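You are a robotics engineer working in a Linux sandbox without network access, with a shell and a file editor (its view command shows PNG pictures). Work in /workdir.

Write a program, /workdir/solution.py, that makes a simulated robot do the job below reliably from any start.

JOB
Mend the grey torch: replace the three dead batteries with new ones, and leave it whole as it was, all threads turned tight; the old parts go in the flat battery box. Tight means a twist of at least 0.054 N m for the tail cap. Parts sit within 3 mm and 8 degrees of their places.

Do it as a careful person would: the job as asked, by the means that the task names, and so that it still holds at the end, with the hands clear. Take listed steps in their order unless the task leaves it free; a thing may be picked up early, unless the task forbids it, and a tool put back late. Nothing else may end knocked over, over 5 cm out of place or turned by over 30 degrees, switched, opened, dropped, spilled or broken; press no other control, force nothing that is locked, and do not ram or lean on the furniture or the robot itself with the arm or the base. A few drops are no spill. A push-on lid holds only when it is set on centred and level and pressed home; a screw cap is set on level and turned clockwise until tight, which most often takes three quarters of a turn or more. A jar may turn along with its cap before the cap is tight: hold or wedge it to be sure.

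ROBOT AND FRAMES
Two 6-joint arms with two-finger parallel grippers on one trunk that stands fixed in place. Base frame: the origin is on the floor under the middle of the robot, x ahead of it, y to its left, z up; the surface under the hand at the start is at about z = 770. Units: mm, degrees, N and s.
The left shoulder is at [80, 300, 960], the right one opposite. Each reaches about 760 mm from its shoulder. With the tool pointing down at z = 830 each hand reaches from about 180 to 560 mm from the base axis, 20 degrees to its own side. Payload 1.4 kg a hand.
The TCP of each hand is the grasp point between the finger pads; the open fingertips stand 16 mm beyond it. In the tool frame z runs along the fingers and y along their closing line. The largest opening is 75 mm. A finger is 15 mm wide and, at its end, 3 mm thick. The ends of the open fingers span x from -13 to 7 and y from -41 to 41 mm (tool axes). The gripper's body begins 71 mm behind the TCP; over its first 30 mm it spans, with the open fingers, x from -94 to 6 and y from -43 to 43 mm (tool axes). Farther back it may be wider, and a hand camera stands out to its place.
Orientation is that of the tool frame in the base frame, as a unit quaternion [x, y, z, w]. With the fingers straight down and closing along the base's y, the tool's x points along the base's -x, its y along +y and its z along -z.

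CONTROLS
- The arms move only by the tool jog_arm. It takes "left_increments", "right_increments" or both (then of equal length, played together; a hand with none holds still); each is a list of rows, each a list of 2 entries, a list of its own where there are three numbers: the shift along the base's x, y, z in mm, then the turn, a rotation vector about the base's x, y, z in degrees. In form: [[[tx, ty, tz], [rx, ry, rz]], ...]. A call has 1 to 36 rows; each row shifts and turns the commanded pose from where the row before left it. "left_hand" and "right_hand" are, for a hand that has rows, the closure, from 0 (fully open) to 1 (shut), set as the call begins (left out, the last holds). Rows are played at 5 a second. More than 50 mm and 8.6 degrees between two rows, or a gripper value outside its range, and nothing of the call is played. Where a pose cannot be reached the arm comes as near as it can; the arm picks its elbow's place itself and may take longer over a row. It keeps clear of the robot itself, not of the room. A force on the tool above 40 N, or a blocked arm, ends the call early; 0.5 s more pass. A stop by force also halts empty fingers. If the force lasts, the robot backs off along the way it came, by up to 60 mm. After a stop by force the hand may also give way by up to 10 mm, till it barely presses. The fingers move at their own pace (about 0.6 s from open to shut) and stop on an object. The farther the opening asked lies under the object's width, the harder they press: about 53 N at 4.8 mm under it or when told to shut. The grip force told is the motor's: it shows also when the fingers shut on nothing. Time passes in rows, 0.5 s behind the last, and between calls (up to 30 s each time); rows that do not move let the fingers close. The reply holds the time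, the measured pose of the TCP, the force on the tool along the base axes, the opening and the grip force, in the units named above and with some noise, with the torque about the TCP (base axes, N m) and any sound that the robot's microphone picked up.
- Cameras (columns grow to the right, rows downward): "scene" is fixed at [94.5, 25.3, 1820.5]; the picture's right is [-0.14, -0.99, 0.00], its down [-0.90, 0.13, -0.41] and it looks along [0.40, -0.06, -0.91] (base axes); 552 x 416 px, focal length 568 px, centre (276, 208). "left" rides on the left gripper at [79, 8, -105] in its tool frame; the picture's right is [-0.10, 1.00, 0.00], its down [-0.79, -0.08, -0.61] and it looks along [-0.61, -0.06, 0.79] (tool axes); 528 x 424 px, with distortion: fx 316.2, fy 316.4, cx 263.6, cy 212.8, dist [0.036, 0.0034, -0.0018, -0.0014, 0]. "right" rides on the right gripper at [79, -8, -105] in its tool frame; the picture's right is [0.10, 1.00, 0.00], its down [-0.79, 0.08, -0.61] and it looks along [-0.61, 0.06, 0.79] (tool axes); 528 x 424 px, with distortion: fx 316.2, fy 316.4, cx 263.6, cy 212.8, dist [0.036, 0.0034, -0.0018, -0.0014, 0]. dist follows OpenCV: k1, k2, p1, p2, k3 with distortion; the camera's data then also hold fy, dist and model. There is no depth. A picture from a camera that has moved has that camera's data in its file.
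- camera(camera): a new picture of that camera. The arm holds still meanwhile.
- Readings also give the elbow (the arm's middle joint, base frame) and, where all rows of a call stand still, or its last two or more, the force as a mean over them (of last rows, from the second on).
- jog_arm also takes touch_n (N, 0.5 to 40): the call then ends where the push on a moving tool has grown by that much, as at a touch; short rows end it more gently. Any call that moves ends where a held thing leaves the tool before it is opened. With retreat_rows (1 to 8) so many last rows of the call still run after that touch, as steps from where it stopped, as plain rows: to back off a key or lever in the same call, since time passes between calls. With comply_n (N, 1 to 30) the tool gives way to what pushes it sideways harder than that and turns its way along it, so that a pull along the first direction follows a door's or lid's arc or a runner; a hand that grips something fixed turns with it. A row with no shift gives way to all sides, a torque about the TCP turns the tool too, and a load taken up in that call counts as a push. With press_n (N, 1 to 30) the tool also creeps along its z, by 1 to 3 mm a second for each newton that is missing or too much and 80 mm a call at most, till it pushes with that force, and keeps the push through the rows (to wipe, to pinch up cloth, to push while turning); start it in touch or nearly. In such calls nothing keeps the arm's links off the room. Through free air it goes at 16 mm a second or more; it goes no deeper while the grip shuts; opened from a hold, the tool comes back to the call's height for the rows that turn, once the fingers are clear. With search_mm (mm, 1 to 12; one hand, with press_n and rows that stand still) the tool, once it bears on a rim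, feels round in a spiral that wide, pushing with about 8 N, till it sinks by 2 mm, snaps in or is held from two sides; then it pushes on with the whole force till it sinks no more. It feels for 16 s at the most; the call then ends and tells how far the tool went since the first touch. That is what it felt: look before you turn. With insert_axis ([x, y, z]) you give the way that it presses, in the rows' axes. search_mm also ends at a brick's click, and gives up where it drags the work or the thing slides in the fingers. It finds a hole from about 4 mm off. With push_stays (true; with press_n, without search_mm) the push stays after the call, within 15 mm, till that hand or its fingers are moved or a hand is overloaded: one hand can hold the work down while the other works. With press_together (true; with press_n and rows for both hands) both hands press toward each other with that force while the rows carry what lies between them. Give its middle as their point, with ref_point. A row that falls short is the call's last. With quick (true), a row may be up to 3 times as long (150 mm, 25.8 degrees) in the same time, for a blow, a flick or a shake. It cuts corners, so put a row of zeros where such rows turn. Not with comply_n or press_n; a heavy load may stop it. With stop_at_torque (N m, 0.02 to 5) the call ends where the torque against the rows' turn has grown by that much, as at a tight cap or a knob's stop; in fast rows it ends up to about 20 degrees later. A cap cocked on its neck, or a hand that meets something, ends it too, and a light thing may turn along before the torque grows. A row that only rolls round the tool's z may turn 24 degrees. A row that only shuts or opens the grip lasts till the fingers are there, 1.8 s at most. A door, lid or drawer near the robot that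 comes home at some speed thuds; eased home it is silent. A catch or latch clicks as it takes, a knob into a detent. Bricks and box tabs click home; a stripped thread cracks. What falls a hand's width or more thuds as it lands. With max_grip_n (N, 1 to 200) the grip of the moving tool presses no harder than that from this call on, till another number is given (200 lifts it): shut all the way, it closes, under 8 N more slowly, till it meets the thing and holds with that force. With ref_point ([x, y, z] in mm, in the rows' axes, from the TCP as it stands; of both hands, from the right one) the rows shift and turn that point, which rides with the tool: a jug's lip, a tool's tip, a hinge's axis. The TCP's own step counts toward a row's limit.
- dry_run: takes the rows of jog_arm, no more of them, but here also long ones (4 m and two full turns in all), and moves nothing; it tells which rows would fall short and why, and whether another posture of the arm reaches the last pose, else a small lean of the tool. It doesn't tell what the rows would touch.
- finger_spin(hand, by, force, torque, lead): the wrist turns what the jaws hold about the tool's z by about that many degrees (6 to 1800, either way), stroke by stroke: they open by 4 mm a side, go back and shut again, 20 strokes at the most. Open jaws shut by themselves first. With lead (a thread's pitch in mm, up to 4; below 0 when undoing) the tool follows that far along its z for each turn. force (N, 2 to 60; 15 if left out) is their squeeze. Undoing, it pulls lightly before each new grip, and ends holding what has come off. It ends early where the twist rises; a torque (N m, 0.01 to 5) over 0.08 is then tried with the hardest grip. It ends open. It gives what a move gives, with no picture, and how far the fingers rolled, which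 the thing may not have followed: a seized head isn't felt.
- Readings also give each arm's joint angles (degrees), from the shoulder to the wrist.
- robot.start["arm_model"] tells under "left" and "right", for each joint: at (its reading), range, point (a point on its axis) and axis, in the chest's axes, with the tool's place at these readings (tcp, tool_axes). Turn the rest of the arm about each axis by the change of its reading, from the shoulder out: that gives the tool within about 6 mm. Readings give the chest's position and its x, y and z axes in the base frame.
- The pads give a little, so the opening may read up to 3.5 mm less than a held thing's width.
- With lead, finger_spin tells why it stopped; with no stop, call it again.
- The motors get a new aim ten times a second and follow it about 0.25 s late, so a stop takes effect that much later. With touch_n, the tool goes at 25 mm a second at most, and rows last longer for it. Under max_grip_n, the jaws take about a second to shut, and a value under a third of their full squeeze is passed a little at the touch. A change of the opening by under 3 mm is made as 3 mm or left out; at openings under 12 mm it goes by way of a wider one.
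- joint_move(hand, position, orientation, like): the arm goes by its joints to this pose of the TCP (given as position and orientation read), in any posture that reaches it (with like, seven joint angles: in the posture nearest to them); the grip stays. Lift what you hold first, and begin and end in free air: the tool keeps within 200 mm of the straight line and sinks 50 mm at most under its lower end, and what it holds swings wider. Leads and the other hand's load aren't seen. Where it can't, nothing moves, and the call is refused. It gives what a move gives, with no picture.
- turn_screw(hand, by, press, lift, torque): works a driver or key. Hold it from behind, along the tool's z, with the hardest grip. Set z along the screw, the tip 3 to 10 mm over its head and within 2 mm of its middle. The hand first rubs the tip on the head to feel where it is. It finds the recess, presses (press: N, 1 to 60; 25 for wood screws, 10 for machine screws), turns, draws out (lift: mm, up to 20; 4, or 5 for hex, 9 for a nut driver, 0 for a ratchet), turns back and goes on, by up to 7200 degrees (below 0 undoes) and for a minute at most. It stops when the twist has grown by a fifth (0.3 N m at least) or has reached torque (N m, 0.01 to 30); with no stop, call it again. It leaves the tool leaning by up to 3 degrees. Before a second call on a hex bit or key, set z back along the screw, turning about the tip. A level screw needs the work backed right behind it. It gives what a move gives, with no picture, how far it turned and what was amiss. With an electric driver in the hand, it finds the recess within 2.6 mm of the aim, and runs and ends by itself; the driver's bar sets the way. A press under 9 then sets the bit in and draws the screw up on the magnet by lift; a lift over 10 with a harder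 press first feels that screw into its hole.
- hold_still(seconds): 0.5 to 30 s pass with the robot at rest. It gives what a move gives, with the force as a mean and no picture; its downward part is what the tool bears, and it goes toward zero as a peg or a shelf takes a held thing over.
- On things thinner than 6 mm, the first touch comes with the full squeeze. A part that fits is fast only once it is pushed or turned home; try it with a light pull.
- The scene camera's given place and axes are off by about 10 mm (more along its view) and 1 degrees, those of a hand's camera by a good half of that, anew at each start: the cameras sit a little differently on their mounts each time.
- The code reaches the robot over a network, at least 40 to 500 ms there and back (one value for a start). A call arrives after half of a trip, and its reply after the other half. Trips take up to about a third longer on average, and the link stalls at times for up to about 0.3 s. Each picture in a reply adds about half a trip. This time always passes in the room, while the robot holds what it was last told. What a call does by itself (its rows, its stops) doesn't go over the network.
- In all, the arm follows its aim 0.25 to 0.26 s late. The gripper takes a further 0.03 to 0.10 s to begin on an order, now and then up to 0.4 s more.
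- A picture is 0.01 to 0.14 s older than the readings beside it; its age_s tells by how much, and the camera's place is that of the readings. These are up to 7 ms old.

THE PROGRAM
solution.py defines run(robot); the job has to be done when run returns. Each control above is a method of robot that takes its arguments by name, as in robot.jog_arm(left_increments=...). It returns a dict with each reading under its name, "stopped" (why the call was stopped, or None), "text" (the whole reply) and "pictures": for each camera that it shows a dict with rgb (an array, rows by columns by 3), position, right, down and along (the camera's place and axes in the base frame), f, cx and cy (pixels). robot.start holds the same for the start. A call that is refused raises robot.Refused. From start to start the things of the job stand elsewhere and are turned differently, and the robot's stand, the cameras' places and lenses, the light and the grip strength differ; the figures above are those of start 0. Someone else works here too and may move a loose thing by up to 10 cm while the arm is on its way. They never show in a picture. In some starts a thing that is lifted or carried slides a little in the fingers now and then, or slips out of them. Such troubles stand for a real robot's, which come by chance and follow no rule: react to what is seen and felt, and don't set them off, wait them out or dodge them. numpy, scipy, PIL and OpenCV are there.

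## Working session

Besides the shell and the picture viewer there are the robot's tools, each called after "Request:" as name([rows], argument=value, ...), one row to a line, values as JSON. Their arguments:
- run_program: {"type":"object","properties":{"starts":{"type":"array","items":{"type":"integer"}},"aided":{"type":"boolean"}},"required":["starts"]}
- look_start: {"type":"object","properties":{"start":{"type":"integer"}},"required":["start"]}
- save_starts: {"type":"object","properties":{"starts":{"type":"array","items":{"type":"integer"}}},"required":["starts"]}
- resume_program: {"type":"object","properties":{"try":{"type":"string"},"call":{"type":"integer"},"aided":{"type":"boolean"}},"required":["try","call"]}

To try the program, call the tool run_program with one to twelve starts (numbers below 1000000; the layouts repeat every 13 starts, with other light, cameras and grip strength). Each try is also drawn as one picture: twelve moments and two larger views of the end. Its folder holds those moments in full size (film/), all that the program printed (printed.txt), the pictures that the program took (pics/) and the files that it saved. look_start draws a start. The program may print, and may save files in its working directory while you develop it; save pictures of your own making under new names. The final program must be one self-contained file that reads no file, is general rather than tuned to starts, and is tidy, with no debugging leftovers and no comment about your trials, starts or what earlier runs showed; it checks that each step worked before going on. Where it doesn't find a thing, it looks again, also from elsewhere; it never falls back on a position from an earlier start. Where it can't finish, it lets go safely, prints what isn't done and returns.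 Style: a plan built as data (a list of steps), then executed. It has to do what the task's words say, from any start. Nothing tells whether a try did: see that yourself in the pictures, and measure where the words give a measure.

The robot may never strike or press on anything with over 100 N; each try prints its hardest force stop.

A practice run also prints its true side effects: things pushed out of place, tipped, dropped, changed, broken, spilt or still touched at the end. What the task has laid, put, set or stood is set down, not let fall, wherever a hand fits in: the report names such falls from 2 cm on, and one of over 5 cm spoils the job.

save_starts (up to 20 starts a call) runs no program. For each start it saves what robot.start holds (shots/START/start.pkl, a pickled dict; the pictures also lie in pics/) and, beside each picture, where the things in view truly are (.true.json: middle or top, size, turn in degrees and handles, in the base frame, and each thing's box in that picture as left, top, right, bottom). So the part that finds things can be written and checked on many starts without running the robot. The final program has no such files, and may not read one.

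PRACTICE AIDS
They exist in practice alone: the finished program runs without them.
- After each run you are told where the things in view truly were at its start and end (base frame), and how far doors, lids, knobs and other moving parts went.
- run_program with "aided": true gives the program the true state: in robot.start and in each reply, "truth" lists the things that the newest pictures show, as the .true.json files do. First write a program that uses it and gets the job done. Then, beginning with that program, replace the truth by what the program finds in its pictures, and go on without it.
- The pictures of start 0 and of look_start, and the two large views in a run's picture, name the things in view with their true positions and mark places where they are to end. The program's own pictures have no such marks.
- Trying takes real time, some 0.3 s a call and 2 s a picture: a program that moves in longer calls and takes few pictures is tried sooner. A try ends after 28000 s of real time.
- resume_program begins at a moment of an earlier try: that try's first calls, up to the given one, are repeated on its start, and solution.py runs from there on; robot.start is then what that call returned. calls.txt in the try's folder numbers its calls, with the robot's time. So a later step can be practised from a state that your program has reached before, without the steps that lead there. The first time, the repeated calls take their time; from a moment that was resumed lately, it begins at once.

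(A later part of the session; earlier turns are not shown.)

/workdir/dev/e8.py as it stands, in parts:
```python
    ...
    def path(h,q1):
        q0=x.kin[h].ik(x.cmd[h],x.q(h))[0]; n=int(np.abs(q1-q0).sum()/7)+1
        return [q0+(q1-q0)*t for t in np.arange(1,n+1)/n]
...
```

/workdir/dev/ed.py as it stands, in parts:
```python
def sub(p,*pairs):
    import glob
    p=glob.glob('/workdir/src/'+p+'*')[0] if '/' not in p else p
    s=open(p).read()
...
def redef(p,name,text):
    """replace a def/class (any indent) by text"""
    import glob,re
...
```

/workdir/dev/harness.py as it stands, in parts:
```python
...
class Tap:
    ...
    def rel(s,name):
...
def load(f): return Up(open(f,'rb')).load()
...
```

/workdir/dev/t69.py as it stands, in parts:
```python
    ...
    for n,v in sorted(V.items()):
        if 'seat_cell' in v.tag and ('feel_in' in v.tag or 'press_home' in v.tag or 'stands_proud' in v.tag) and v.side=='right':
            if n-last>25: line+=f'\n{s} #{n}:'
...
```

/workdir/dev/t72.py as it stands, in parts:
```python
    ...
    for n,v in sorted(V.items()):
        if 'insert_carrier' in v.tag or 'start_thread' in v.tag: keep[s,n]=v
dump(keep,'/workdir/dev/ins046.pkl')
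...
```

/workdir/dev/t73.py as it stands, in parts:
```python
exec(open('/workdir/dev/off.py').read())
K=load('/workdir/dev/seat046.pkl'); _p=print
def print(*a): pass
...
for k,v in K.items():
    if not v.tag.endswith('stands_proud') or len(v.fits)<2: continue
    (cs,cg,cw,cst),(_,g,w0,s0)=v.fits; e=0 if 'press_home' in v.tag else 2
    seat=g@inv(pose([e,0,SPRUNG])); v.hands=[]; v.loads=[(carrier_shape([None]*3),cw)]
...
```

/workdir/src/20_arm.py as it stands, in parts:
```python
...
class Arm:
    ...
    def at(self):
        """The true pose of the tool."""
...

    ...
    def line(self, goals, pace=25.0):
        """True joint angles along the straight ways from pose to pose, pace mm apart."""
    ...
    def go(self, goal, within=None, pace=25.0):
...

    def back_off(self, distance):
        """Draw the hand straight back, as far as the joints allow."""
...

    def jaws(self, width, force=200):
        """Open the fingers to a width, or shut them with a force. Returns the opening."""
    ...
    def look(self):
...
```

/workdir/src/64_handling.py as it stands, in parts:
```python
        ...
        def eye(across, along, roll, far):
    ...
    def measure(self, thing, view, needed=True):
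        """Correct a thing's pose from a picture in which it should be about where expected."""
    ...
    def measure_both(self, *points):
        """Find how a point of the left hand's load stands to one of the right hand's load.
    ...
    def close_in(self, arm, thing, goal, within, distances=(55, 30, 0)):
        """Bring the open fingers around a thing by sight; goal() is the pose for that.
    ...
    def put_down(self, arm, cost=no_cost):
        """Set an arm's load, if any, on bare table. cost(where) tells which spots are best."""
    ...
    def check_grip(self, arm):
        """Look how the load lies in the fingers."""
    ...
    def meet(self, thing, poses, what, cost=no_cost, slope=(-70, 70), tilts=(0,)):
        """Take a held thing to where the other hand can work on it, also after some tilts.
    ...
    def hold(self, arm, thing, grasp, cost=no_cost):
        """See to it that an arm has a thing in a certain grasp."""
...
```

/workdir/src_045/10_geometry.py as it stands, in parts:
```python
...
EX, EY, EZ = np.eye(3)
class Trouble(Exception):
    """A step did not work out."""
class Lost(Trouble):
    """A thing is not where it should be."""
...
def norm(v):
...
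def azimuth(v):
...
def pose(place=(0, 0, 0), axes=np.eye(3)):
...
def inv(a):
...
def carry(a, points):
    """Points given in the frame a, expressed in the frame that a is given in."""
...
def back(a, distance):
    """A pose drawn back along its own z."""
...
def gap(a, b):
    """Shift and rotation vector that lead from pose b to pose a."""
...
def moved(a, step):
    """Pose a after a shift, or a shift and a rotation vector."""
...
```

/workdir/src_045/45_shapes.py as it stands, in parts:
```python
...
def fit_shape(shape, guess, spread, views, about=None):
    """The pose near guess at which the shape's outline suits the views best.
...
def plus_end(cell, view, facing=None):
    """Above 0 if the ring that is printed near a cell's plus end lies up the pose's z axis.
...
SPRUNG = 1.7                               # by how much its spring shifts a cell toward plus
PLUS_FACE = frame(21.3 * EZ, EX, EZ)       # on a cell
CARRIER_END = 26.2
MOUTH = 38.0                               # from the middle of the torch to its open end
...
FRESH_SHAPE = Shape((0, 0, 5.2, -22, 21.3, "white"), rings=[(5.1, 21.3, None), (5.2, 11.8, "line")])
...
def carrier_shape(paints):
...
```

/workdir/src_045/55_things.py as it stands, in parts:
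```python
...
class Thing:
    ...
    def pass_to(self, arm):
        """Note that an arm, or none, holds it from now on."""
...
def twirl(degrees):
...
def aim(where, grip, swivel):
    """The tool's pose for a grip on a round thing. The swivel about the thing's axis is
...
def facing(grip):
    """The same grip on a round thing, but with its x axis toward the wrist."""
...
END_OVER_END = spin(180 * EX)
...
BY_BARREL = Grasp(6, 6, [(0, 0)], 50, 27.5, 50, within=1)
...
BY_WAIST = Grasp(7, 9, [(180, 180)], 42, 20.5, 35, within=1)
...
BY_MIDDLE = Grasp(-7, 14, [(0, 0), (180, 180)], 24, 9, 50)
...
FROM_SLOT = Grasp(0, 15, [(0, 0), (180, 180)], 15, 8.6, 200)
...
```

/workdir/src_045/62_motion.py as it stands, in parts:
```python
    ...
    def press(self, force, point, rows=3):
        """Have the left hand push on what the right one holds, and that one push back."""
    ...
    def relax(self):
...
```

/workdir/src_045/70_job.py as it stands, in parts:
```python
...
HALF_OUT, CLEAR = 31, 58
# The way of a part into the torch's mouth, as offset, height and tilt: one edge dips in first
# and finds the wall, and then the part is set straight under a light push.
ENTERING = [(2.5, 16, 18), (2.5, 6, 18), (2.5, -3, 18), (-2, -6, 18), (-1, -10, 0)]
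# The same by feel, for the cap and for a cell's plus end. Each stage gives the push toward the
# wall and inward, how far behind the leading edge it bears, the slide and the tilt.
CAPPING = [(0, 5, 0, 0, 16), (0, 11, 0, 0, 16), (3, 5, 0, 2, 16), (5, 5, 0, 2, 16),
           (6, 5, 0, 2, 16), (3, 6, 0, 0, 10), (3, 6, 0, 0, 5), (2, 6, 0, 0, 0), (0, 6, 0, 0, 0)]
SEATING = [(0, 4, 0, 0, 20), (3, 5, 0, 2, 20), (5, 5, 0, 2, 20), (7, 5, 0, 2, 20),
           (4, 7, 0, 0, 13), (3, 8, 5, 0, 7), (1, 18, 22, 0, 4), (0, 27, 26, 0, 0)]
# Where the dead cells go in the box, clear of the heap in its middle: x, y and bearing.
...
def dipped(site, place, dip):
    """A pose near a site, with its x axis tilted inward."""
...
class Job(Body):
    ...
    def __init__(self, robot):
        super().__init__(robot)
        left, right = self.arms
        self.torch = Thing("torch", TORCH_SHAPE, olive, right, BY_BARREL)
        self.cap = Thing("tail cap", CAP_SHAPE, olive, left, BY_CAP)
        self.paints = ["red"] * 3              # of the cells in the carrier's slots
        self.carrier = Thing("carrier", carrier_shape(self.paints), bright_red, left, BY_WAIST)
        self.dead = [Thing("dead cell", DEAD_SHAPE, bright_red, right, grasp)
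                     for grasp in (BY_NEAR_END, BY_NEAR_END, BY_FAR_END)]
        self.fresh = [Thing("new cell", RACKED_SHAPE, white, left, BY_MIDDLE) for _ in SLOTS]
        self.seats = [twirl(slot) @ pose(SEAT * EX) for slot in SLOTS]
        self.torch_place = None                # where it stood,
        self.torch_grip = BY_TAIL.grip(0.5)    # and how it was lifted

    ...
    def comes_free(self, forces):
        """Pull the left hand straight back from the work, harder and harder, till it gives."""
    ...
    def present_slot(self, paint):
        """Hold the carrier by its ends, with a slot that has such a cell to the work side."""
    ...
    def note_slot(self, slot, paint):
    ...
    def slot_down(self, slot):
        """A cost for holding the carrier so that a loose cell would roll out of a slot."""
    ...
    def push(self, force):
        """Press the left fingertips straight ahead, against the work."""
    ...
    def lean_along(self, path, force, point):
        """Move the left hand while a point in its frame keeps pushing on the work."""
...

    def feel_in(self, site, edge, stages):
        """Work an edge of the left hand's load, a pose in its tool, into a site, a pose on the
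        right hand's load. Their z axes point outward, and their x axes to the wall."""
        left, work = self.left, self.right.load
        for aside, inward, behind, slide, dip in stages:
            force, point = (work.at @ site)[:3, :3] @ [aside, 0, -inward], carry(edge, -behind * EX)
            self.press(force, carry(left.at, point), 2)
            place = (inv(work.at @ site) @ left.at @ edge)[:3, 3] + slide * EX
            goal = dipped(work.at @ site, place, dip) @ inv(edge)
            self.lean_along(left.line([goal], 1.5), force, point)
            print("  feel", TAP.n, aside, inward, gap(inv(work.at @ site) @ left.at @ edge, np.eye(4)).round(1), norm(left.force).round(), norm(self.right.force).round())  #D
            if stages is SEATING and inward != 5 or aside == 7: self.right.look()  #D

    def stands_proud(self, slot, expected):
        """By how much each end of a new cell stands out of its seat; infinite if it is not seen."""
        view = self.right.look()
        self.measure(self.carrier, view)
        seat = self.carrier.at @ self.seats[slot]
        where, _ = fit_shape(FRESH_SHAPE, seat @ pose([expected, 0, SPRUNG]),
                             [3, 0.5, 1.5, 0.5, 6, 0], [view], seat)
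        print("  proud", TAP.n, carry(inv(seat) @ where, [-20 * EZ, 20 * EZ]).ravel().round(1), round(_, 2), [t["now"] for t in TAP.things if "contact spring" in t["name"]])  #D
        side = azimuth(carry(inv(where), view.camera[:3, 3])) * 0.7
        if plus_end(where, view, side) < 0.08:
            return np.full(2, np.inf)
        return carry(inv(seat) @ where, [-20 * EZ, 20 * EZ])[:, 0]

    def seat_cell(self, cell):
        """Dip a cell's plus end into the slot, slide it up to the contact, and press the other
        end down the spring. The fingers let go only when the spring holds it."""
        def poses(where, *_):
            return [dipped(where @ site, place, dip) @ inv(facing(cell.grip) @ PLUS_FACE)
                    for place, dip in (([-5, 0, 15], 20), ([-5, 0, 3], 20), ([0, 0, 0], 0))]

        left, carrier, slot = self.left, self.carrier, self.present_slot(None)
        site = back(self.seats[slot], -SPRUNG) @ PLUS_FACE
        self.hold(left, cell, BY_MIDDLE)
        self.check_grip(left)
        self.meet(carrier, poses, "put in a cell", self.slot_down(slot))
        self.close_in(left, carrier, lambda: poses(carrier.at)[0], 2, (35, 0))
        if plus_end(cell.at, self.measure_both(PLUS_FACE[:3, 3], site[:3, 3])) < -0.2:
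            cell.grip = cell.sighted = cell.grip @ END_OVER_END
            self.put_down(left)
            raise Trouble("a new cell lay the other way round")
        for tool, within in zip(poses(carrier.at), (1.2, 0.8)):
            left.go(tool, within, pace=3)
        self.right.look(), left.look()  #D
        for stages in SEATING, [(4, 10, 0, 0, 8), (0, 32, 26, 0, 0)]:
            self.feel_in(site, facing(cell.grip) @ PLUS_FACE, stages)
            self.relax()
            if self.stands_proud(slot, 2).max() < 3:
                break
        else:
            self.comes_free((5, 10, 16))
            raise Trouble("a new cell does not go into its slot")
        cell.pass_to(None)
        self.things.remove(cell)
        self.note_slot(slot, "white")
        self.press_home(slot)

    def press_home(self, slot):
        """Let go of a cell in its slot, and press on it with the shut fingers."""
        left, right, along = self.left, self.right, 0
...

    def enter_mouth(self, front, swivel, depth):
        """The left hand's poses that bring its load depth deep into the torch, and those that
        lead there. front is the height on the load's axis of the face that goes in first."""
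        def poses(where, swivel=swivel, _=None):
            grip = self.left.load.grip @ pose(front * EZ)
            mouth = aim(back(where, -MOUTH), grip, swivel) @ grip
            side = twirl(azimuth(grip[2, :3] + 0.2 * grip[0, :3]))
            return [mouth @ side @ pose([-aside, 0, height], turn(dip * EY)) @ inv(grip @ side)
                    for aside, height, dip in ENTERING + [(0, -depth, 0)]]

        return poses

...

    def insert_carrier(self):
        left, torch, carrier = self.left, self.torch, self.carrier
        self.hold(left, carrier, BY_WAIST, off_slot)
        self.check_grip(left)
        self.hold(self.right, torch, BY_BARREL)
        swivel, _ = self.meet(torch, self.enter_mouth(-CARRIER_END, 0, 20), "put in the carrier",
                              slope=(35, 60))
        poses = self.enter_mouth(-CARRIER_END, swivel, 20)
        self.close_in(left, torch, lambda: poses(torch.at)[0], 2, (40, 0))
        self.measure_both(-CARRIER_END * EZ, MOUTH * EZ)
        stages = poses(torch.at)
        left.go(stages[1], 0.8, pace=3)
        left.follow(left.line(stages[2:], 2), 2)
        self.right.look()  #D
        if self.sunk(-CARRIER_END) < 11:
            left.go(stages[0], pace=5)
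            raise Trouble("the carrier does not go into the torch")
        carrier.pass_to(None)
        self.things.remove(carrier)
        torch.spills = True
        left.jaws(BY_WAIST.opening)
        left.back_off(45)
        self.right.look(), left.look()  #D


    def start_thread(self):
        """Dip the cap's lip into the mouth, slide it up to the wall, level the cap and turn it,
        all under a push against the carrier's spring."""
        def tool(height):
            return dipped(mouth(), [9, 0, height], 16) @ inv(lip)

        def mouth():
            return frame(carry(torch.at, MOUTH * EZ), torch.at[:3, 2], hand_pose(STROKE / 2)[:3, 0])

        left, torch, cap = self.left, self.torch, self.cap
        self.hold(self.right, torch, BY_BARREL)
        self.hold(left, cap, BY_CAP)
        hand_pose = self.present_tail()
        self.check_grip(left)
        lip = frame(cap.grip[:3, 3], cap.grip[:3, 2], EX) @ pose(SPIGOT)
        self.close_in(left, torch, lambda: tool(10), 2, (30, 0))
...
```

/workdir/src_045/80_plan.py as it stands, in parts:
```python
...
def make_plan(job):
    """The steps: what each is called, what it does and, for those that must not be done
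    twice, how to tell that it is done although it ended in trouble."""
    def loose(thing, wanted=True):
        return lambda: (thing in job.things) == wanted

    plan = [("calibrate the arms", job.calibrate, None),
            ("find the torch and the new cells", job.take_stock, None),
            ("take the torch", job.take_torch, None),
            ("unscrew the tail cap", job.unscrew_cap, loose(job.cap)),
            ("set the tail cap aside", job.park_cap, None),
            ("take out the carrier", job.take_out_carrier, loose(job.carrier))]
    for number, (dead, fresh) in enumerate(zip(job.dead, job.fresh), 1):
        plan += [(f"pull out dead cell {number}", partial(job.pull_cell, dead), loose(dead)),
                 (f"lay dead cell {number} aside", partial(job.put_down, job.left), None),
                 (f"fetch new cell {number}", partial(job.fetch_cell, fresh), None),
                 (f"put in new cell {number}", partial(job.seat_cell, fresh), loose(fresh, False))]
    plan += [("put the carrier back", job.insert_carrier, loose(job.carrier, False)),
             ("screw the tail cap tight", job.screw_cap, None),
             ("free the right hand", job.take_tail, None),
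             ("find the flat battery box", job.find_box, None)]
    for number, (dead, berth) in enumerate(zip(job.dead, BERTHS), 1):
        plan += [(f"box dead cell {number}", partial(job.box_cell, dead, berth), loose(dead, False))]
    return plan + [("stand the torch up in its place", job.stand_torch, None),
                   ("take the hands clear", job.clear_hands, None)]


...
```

```bash
cd /workdir && cat > /tmp/ed7.py <<'EOF'
import sys
sys.path.insert(0,'/workdir/dev')
from ed import *
sub('70','''# The way of a part into the torch's mouth, as offset, height and tilt: one edge dips in first
# and finds the wall, and then the part is set straight under a light push.
ENTERING = [(2.5, 16, 18), (2.5, 6, 18), (2.5, -3, 18), (-2, -6, 18), (-1, -10, 0)]
# The same by feel, for the cap and for a cell's plus end. Each stage gives the push toward the
# wall and inward, how far behind the leading edge it bears, the slide and the tilt.
''','''# How a part is fitted by feel: one edge dips in first and finds the wall, and then the part is
# set straight under a light push. Each stage gives the push toward the wall and inward, how far
# behind the leading edge it bears, the slide and the tilt.
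ENTERING = [(0, 4, 8, 0, 18), (3, 5, 8, 2, 18), (5, 5, 8, 2, 18), (4, 7, 8, 0, 13),
            (4, 7, 8, 0, 8), (3, 7, 12, 0, 4), (3, 7, 12, 0, 0), (0, 7, 12, 0, -3)]
''','''           (4, 7, 0, 0, 13), (3, 8, 5, 0, 7), (1, 18, 22, 0, 4), (0, 27, 26, 0, 0)]''',
'''           (4, 7, 0, 0, 13), (3, 8, 5, 0, 7), (1, 13, 18, 0, 4), (0, 17, 20, 0, 2)]''')
redef('70','feel_in','''    def feel_in(self, site, edge, stages):
        """Work an edge of the left hand's load, a pose in its tool, into a site, a pose on the
        right hand's load. Their z axes point outward, and their x axes to the wall.
        It ends early where nothing holds against the push."""
        left, work, place = self.left, self.right.load, self.place_in(site, edge)
        for aside, inward, behind, slide, dip in stages:
            force, point = (work.at @ site)[:3, :3] @ [aside, 0, -inward], carry(edge, -behind * EX)
            self.press(force, carry(left.at, point), 2)
            last, place = place, self.place_in(site, edge)
            if norm(place - last) > 14 or norm(place) > 26:
                print("  ran", TAP.n, aside, inward, place.round(1))  #D
                return self.relax()
            goal = dipped(work.at @ site, place + slide * EX, dip) @ inv(edge)
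            self.lean_along(left.line([goal], 1.5), force, point)
            print("  feel", TAP.n, aside, inward, gap(inv(work.at @ site) @ left.at @ edge, np.eye(4)).round(1), norm(left.force).round(), norm(self.right.force).round())  #D
            if inward != 5 or aside == 7: self.right.look()  #D

    def place_in(self, site, edge):
        return (inv(self.right.load.at @ site) @ self.left.at @ edge)[:3, 3]

    def withdraw(self, site, edge):
        """Take the left hand's load straight out of a site."""
        self.relax()
        outward = (self.right.load.at @ site)[:3, 2]
        self.left.go(moved(self.left.at, (20 - self.place_in(site, edge)[2]) * outward), pace=5)
''')
redef('70','stands_proud','''    def stands_proud(self, slot):
        """By how much each end of a new cell stands out of its seat; infinite if it is not seen."""
        view = self.right.look()
        self.measure(self.carrier, view)
        seat = self.carrier.at @ self.seats[slot]
        view.hands, view.loads = [], [(carrier_shape([None] * 3), self.carrier.at)]
        where, _ = fit_shape(FRESH_SHAPE, seat @ pose([1, 0, SPRUNG]), [3, 0.5, 1.5, 0.5, 6, 0],
                             [view], seat)
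        print("  proud", TAP.n, carry(inv(seat) @ where, [-20 * EZ, 20 * EZ]).ravel().round(1), round(_, 2), [t["now"] for t in TAP.things if "contact spring" in t["name"]])  #D
        side = azimuth(carry(inv(where), view.camera[:3, 3])) * 0.7
        if plus_end(where, view, side) < 0.08:
            return np.full(2, np.inf)
        return carry(inv(seat) @ where, [-20 * EZ, 20 * EZ])[:, 0]
''')
redef('70','seat_cell','''    def seat_cell(self, cell):
        """Dip a cell's plus end into the slot, slide it up to the contact, and press the other
        end down the spring. The fingers let go only when the spring holds it."""
        def poses(where, *_):
            return [dipped(where @ site, place, dip) @ inv(facing(cell.grip) @ PLUS_FACE)
                    for place, dip in (([-5, 0, 15], 20), ([-5, 0, 3], 20), ([0, 0, 0], 0))]

        left, carrier, slot = self.left, self.carrier, self.present_slot(None)
        site = back(self.seats[slot], -SPRUNG) @ PLUS_FACE
        self.hold(left, cell, BY_MIDDLE)
        self.check_grip(left)
        self.meet(carrier, poses, "put in a cell", self.slot_down(slot))
        self.close_in(left, carrier, lambda: poses(carrier.at)[0], 2, (35, 0))
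        if plus_end(cell.at, self.measure_both(PLUS_FACE[:3, 3], site[:3, 3])) < -0.2:
            cell.grip = cell.sighted = cell.grip @ END_OVER_END
            self.put_down(left)
            raise Trouble("a new cell lay the other way round")
        for tool, within in zip(poses(carrier.at), (1.2, 0.8)):
            left.go(tool, within, pace=3)
        self.right.look(), left.look()  #D
        edge = facing(cell.grip) @ PLUS_FACE
        self.feel_in(site, edge, SEATING)
        self.relax()
        if self.stands_proud(slot).max() > 5:
            self.withdraw(site, edge)
            if self.place_in(site, edge)[2] < 13:
                self.comes_free((7, 12, 17))
            raise Trouble("a new cell does not go into its slot")
        cell.pass_to(None)
        self.things.remove(cell)
        self.note_slot(slot, "white")
        self.left_off = slot, inv(self.right.at) @ left.at
        left.jaws(FROM_SLOT.opening)
        left.back_off(14)
''')
redef('70','press_home','''    def put_in_cell(self, cell):
        """Seat a new cell, and press it home with the shut fingers where they let go of it."""
        if cell in self.things:
            self.seat_cell(cell)
        left, (slot, tool), along = self.left, self.left_off, 0
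        left.jaws(4)
        for force in 17, 20, 24:
            goal = moved(self.right.at @ tool, along * (self.carrier.at @ self.seats[slot])[:3, 2])
            left.go(back(goal, 12), 0.8, pace=4)
            left.look()  #D
            for share in 0.2, 0.5, 1:
                if carry(inv(self.right.at @ tool), left.at[:3, 3])[2] < 6:
                    self.push(share * force)
                    print("  push", TAP.n, share * force, carry(inv(self.right.at @ tool), left.at[:3, 3]).round(1))  #D
            self.right.look()  #D
            self.relax()
            left.back_off(16)
            minus, plus = self.stands_proud(slot)
            if max(minus, plus) < 1.5:
                return
            along = 14 if plus > minus else -5
        if np.isfinite(plus):
            raise Trouble("a new cell stands out of its slot")
        self.note_slot(slot, None)
        self.things.append(cell)
        raise Lost(cell)
''')
redef('70','enter_mouth','')
redef('70','sunk','')
redef('70','insert_carrier','''    def insert_carrier(self):
        """Work the carrier's front end into the torch, and let it slide down from there."""
        def edge():
            return facing(carrier.grip) @ twirl(180) @ pose([12, 0, -CARRIER_END])

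        def mouth(where, swivel):
            return aim(back(where, -MOUTH), carrier.grip, swivel) @ facing(carrier.grip) @ twirl(180)

        def poses(where, swivel, _=None):
            return [dipped(mouth(where, swivel), place, dip) @ inv(edge()) for place, dip in
                    (([8, 0, 12], 18), ([8, 0, 4], 18), ([8, 0, -2], 18), ([12, 0, -25], 0))]

        left, torch, carrier = self.left, self.torch, self.carrier
        self.hold(left, carrier, BY_WAIST, off_slot)
        self.check_grip(left)
        self.hold(self.right, torch, BY_BARREL)
        swivel, _ = self.meet(torch, poses, "put in the carrier", slope=(35, 60))
        self.close_in(left, torch, lambda: poses(torch.at, swivel)[0], 2, (40, 0))
        self.measure_both(-CARRIER_END * EZ, MOUTH * EZ)
        for tool, within in zip(poses(torch.at, swivel)[1:], (0.8, None)):
            left.go(tool, within, pace=3)
        site = inv(torch.at) @ mouth(torch.at, swivel)
        for stages in ENTERING, ENTERING[2:]:
            self.feel_in(site, edge(), stages)
            self.relax()
            place = self.place_in(site, edge())
            print("  sunk", TAP.n, place.round(1)), self.right.look(), TAP.rel("battery carrier")  #D
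            astray = norm(place[:2] - [12, 0]) > 10
            if astray or place[2] < -14:
                break
        if astray or place[2] > -14:
            self.withdraw(site, edge())
            raise Trouble("the carrier does not go into the torch")
        carrier.pass_to(None)
        self.things.remove(carrier)
        torch.spills = True
        left.jaws(BY_WAIST.opening)
        left.back_off(45)
        self.right.look(), left.look(), TAP.rel("battery carrier")  #D
''')
sub('70','''        self.torch_place = None                # where it stood,
''','''        self.left_off = None                   # the slot last filled, and the left hand's pose then
        self.torch_place = None                # where it stood,
''')
sub('80','partial(job.seat_cell, fresh), loose(fresh, False))','partial(job.put_in_cell, fresh), None)')
EOF
python3 /tmp/ed7.py; grep -n "SPIGOT" src/45_shapes.py; grep -h "  grip [0-9.]*$" runs/046_start*/log.txt; grep -h "  grip .* carrier [12]" runs/046_start*/log.txt | awk '{printf "%s ",$4}'; echo; for s in 22 28 34; do echo "--- $s"; sed -n '/mark.*put the carrier back/,/mark.*screw the tail/p' runs/046_start$s/log.txt | grep -e feel -e both -e rel -e pull -e twists -e TROUBLE -e mark -e choose| cut -c1-150; done
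```

```text
278:SPIGOT = np.array([12.5, 0, -3.8])          # a point on the lip of the cap's threaded ring
284:CAP_SHAPE = Shape((0, 0, 14.1, 0, 14.5, "olive"), (0, 0, SPIGOT[0], SPIGOT[2], 0, None),
  grip 9.3
  grip 9.3
  grip 9.2
21.1 20.1 20.1 20.2 21.4 20.1 20.4 18.4 21.5 20.3 20.6 20.2 21.1 20.2 19.8 20.1 20.1 20.1 20.5 21.7 22.2 20.5 21.1 19.9 19.9 21.2 20.0 20.4 20.4 21.9 
--- 22
== mark 978 t=1466 put the carrier back 01:18 306 MB
  choose pick up the tail cap [-137.13    0.51] 0.66
  choose turn the cap [268.19  80.89 851.1  126.61  60.66   6.73  11.04   0.11] 4.18
  both [-0.7  3.6 12. ] [-1.1  2.1 12.6] [-1.3  3.4 11.4] [-1.   3.3 11.5]
  feel 1017 0 5 [ 9.6 -0.4 -1.7  0.3 15.7 -0.2] 5.0 4.0
  feel 1019 0 11 [ 7.6 -1.7 -4.1 -0.1 16.2  0.3] 9.0 12.0
  feel 1021 3 5 [12.5 -0.8 -2.7  0.1 16.2 -0.1] 6.0 6.0
  feel 1023 5 5 [15.8 -0.7 -2.8 -0.  16.3  0.4] 7.0 8.0
  feel 1025 6 5 [16.6 -0.9 -3.2 -0.  16.4  0.1] 9.0 9.0
  feel 1027 3 6 [14.6  0.5 -2.9 -0.2 11.2 -0.2] 7.0 8.0
  feel 1029 3 6 [13.2  0.8 -2.7 -0.3  6.  -0.4] 7.0 8.0
  feel 1031 2 6 [12.7  1.6 -1.9 -0.3  1.7  0.1] 8.0 8.0
  feel 1033 0 6 [10.5  1.5 -1.7 -0.4  0.7  0.1] 9.0 7.0
    T rel tail cap [-0.6  0.2 47.6]
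    T rel tail cap [-0.1  0.5 46.9]
  pull 1040 0 1.8 28.2
  pull 1041 5 4.1 28.2
  pull 1042 9 6.1 28.2
  choose turn the cap [291.84 -50.   851.82 135.95  59.66 -14.64 -19.51   0.18] 3.98
  twists [0.01 0.04 0.03 0.04 0.03 0.04 0.03 0.02 0.04 0.03 0.03 0.04 0.05 0.04 0.04 0.06 0.08 0.05 0.07 0.06 0.07 0.05 0.04 0.04 0.07 0.05 0.05 0.15 
== mark 1120 t=1684 screw the tail cap tight 01:31 306 MB
--- 28
== mark 954 t=1585 put the carrier back 01:21 339 MB
  choose pick up the tail cap [171.3    0.34] 0.52
  choose turn the cap [362.66  -8.66 862.85 132.17  32.03 -24.61  19.94   0.88] 4.66
  both [ 3.2  1.4 14.1] [ 2.5 -1.6 18. ] [ 2.4  2.2 14.5] [ 3.4 -0.6 16. ]
  feel 996 0 5 [ 8.2 -3.7 -1.  -0.  15.9  0.5] 4.0 5.0
  feel 998 0 11 [ 6.5 -4.  -3.2 -0.1 16.  -0.1] 7.0 10.0
  feel 1000 3 5 [11.6 -3.8 -2.5  0.1 16.3  0.3] 5.0 9.0
  feel 1002 5 5 [13.9 -3.2 -2.2  0.1 16.   0.1] 7.0 9.0
  feel 1004 6 5 [ 59.9  -9.8 -13.3   0.9   6.5   2.2] 3.0 3.0
  feel 1006 3 6 [ 84.  -10.9 -29.    0.1   6.6   0.3] 4.0 3.0
  feel 1008 3 6 [102.8 -10.7 -41.4   0.1   2.6   0.4] 4.0 4.0
  feel 1010 2 6 [108.8 -16.  -59.   -0.9  -0.4  -0.1] 5.0 5.0
  feel 1012 0 6 [101.1 -12.6 -73.6   0.2   2.2   0. ] 7.0 5.0
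    T rel tail cap [ -1.2 -90.8 -25. ]
  TROUBLE 1014 ['carry_out', 'screw_cap', 'start_thread', 'lean_along', 'play']
  choose turn the cap [271.64  -9.06 850.   119.2   56.65   4.7    9.23   0.19] 3.35
  choose make way [319.7   86.79 850.     6.58] 1.66
  both [ 7.8 -9.  15.4] [ 8.9 -8.7 14.4] [ 8.7 -7.6 12.8] [ 9.1 -8.7 13.6]
  feel 1074 0 5 [ 5.1 21.8 -0.1 -0.4 18.3 -3.7] 9.0 6.0
  feel 1076 0 11 [ 3.8 28.8 -6.8  1.9 19.1 -3.4] 11.0 13.0
  feel 1078 3 5 [ 23.5  47.3 -19.    5.5  14.5  -1.4] 5.0 4.0
  feel 1080 5 5 [ 62.2  72.3 -29.5   5.3  12.9  -2.6] 6.0 4.0
  feel 1082 6 5 [122.4 101.2 -41.7   5.9  11.7  -3. ] 6.0 3.0
  TROUBLE 1084 ['carry_out', 'screw_cap', 'start_thread', 'feel_in', 'lean_along', 'play']
  TROUBLE 1085 ['carry_out', 'recover', 'relax', 'press', 'play']
  TROUBLE 1087 ['carry_out', 'recover', 'back_off', 'follow', 'play']
  TROUBLE 1089 ['carry_out', 'recover', 'back_off', 'follow', 'play']
  TROUBLE 1091 ['carry_out', 'recover', 'back_off', 'follow', 'play']
== mark 1091 t=1786 end 01:32 339 MB
--- 34
== mark 942 t=1630 put the carrier back 01:26 252 MB
  choose pick up the tail cap [-172.25    0.18] 0.67
  choose turn the cap [284.72 -62.01 850.   116.2   59.82  10.49  14.35   0.78] 3.78
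  both [ 1.5 -3.2 12.9] [ 0.9 -0.1 13.4] [ 3.  -1.3 10.7] [ 1.  -1.7 11.5]
  feel 978 0 5 [ 9.  -0.9 -2.2 -0.  16.1  0. ] 7.0 6.0
  feel 980 0 11 [ 9.1 -1.6 -3.9 -0.1 16.   0. ] 12.0 12.0
  feel 982 3 5 [12.7 -0.3 -2.9  0.1 15.4  0.4] 6.0 7.0
  feel 984 5 5 [14.6  0.3 -3.   0.1 15.7  0.5] 7.0 9.0
  feel 986 6 5 [15.9  1.  -3.   0.2 15.9  0.2] 8.0 8.0
  feel 988 3 6 [13.4  3.1 -4.7  0.6 11.6  0.1] 9.0 8.0
  feel 990 3 6 [14.5  2.7 -3.8  0.2  6.   0.5] 9.0 8.0
  feel 992 2 6 [14.8  2.9 -3.   0.2  0.6  0.4] 8.0 8.0
  feel 994 0 6 [11.8  2.8 -3.4 -0.2  0.9  0.2] 9.0 8.0
    T rel tail cap [ 0.2  0.8 46.5]
    T rel tail cap [-0.4  1.  46.5]
  pull 1001 0 1.7 28.0
  pull 1002 5 4.3 28.0
  pull 1003 9 6.2 28.0
  choose turn the cap [340.28 -26.03 850.7  124.76  46.93  -6.75  -1.81   0.25] 3.3
  twists [-0.    0.04  0.04  0.07  0.05  0.02  0.04  0.04  0.02  0.05  0.06  0.05  0.07  0.06  0.05  0.05  0.04  0.05  0.04  0.03  0.05  0.05  0.05  0
== mark 1084 t=1882 screw the tail cap tight 01:43 252 MB
```

```bash
cd /workdir && ls && wc -l src/*.py
```

```text
__pycache__
dev
fv.py
lg
mk.py
mk.sh
mont.py
pics
runs
shots
sm
solution.py
src
src_044
src_045
start0
sv.py
v
   135 src/10_geometry.py
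   291 src/20_arm.py
    89 src/30_view.py
   169 src/40_calibrate.py
   298 src/45_shapes.py
   166 src/50_room.py
   121 src/55_things.py
    80 src/60_robot.py
   137 src/62_motion.py
   331 src/64_handling.py
   526 src/70_job.py
    59 src/80_plan.py
  2402 total
```

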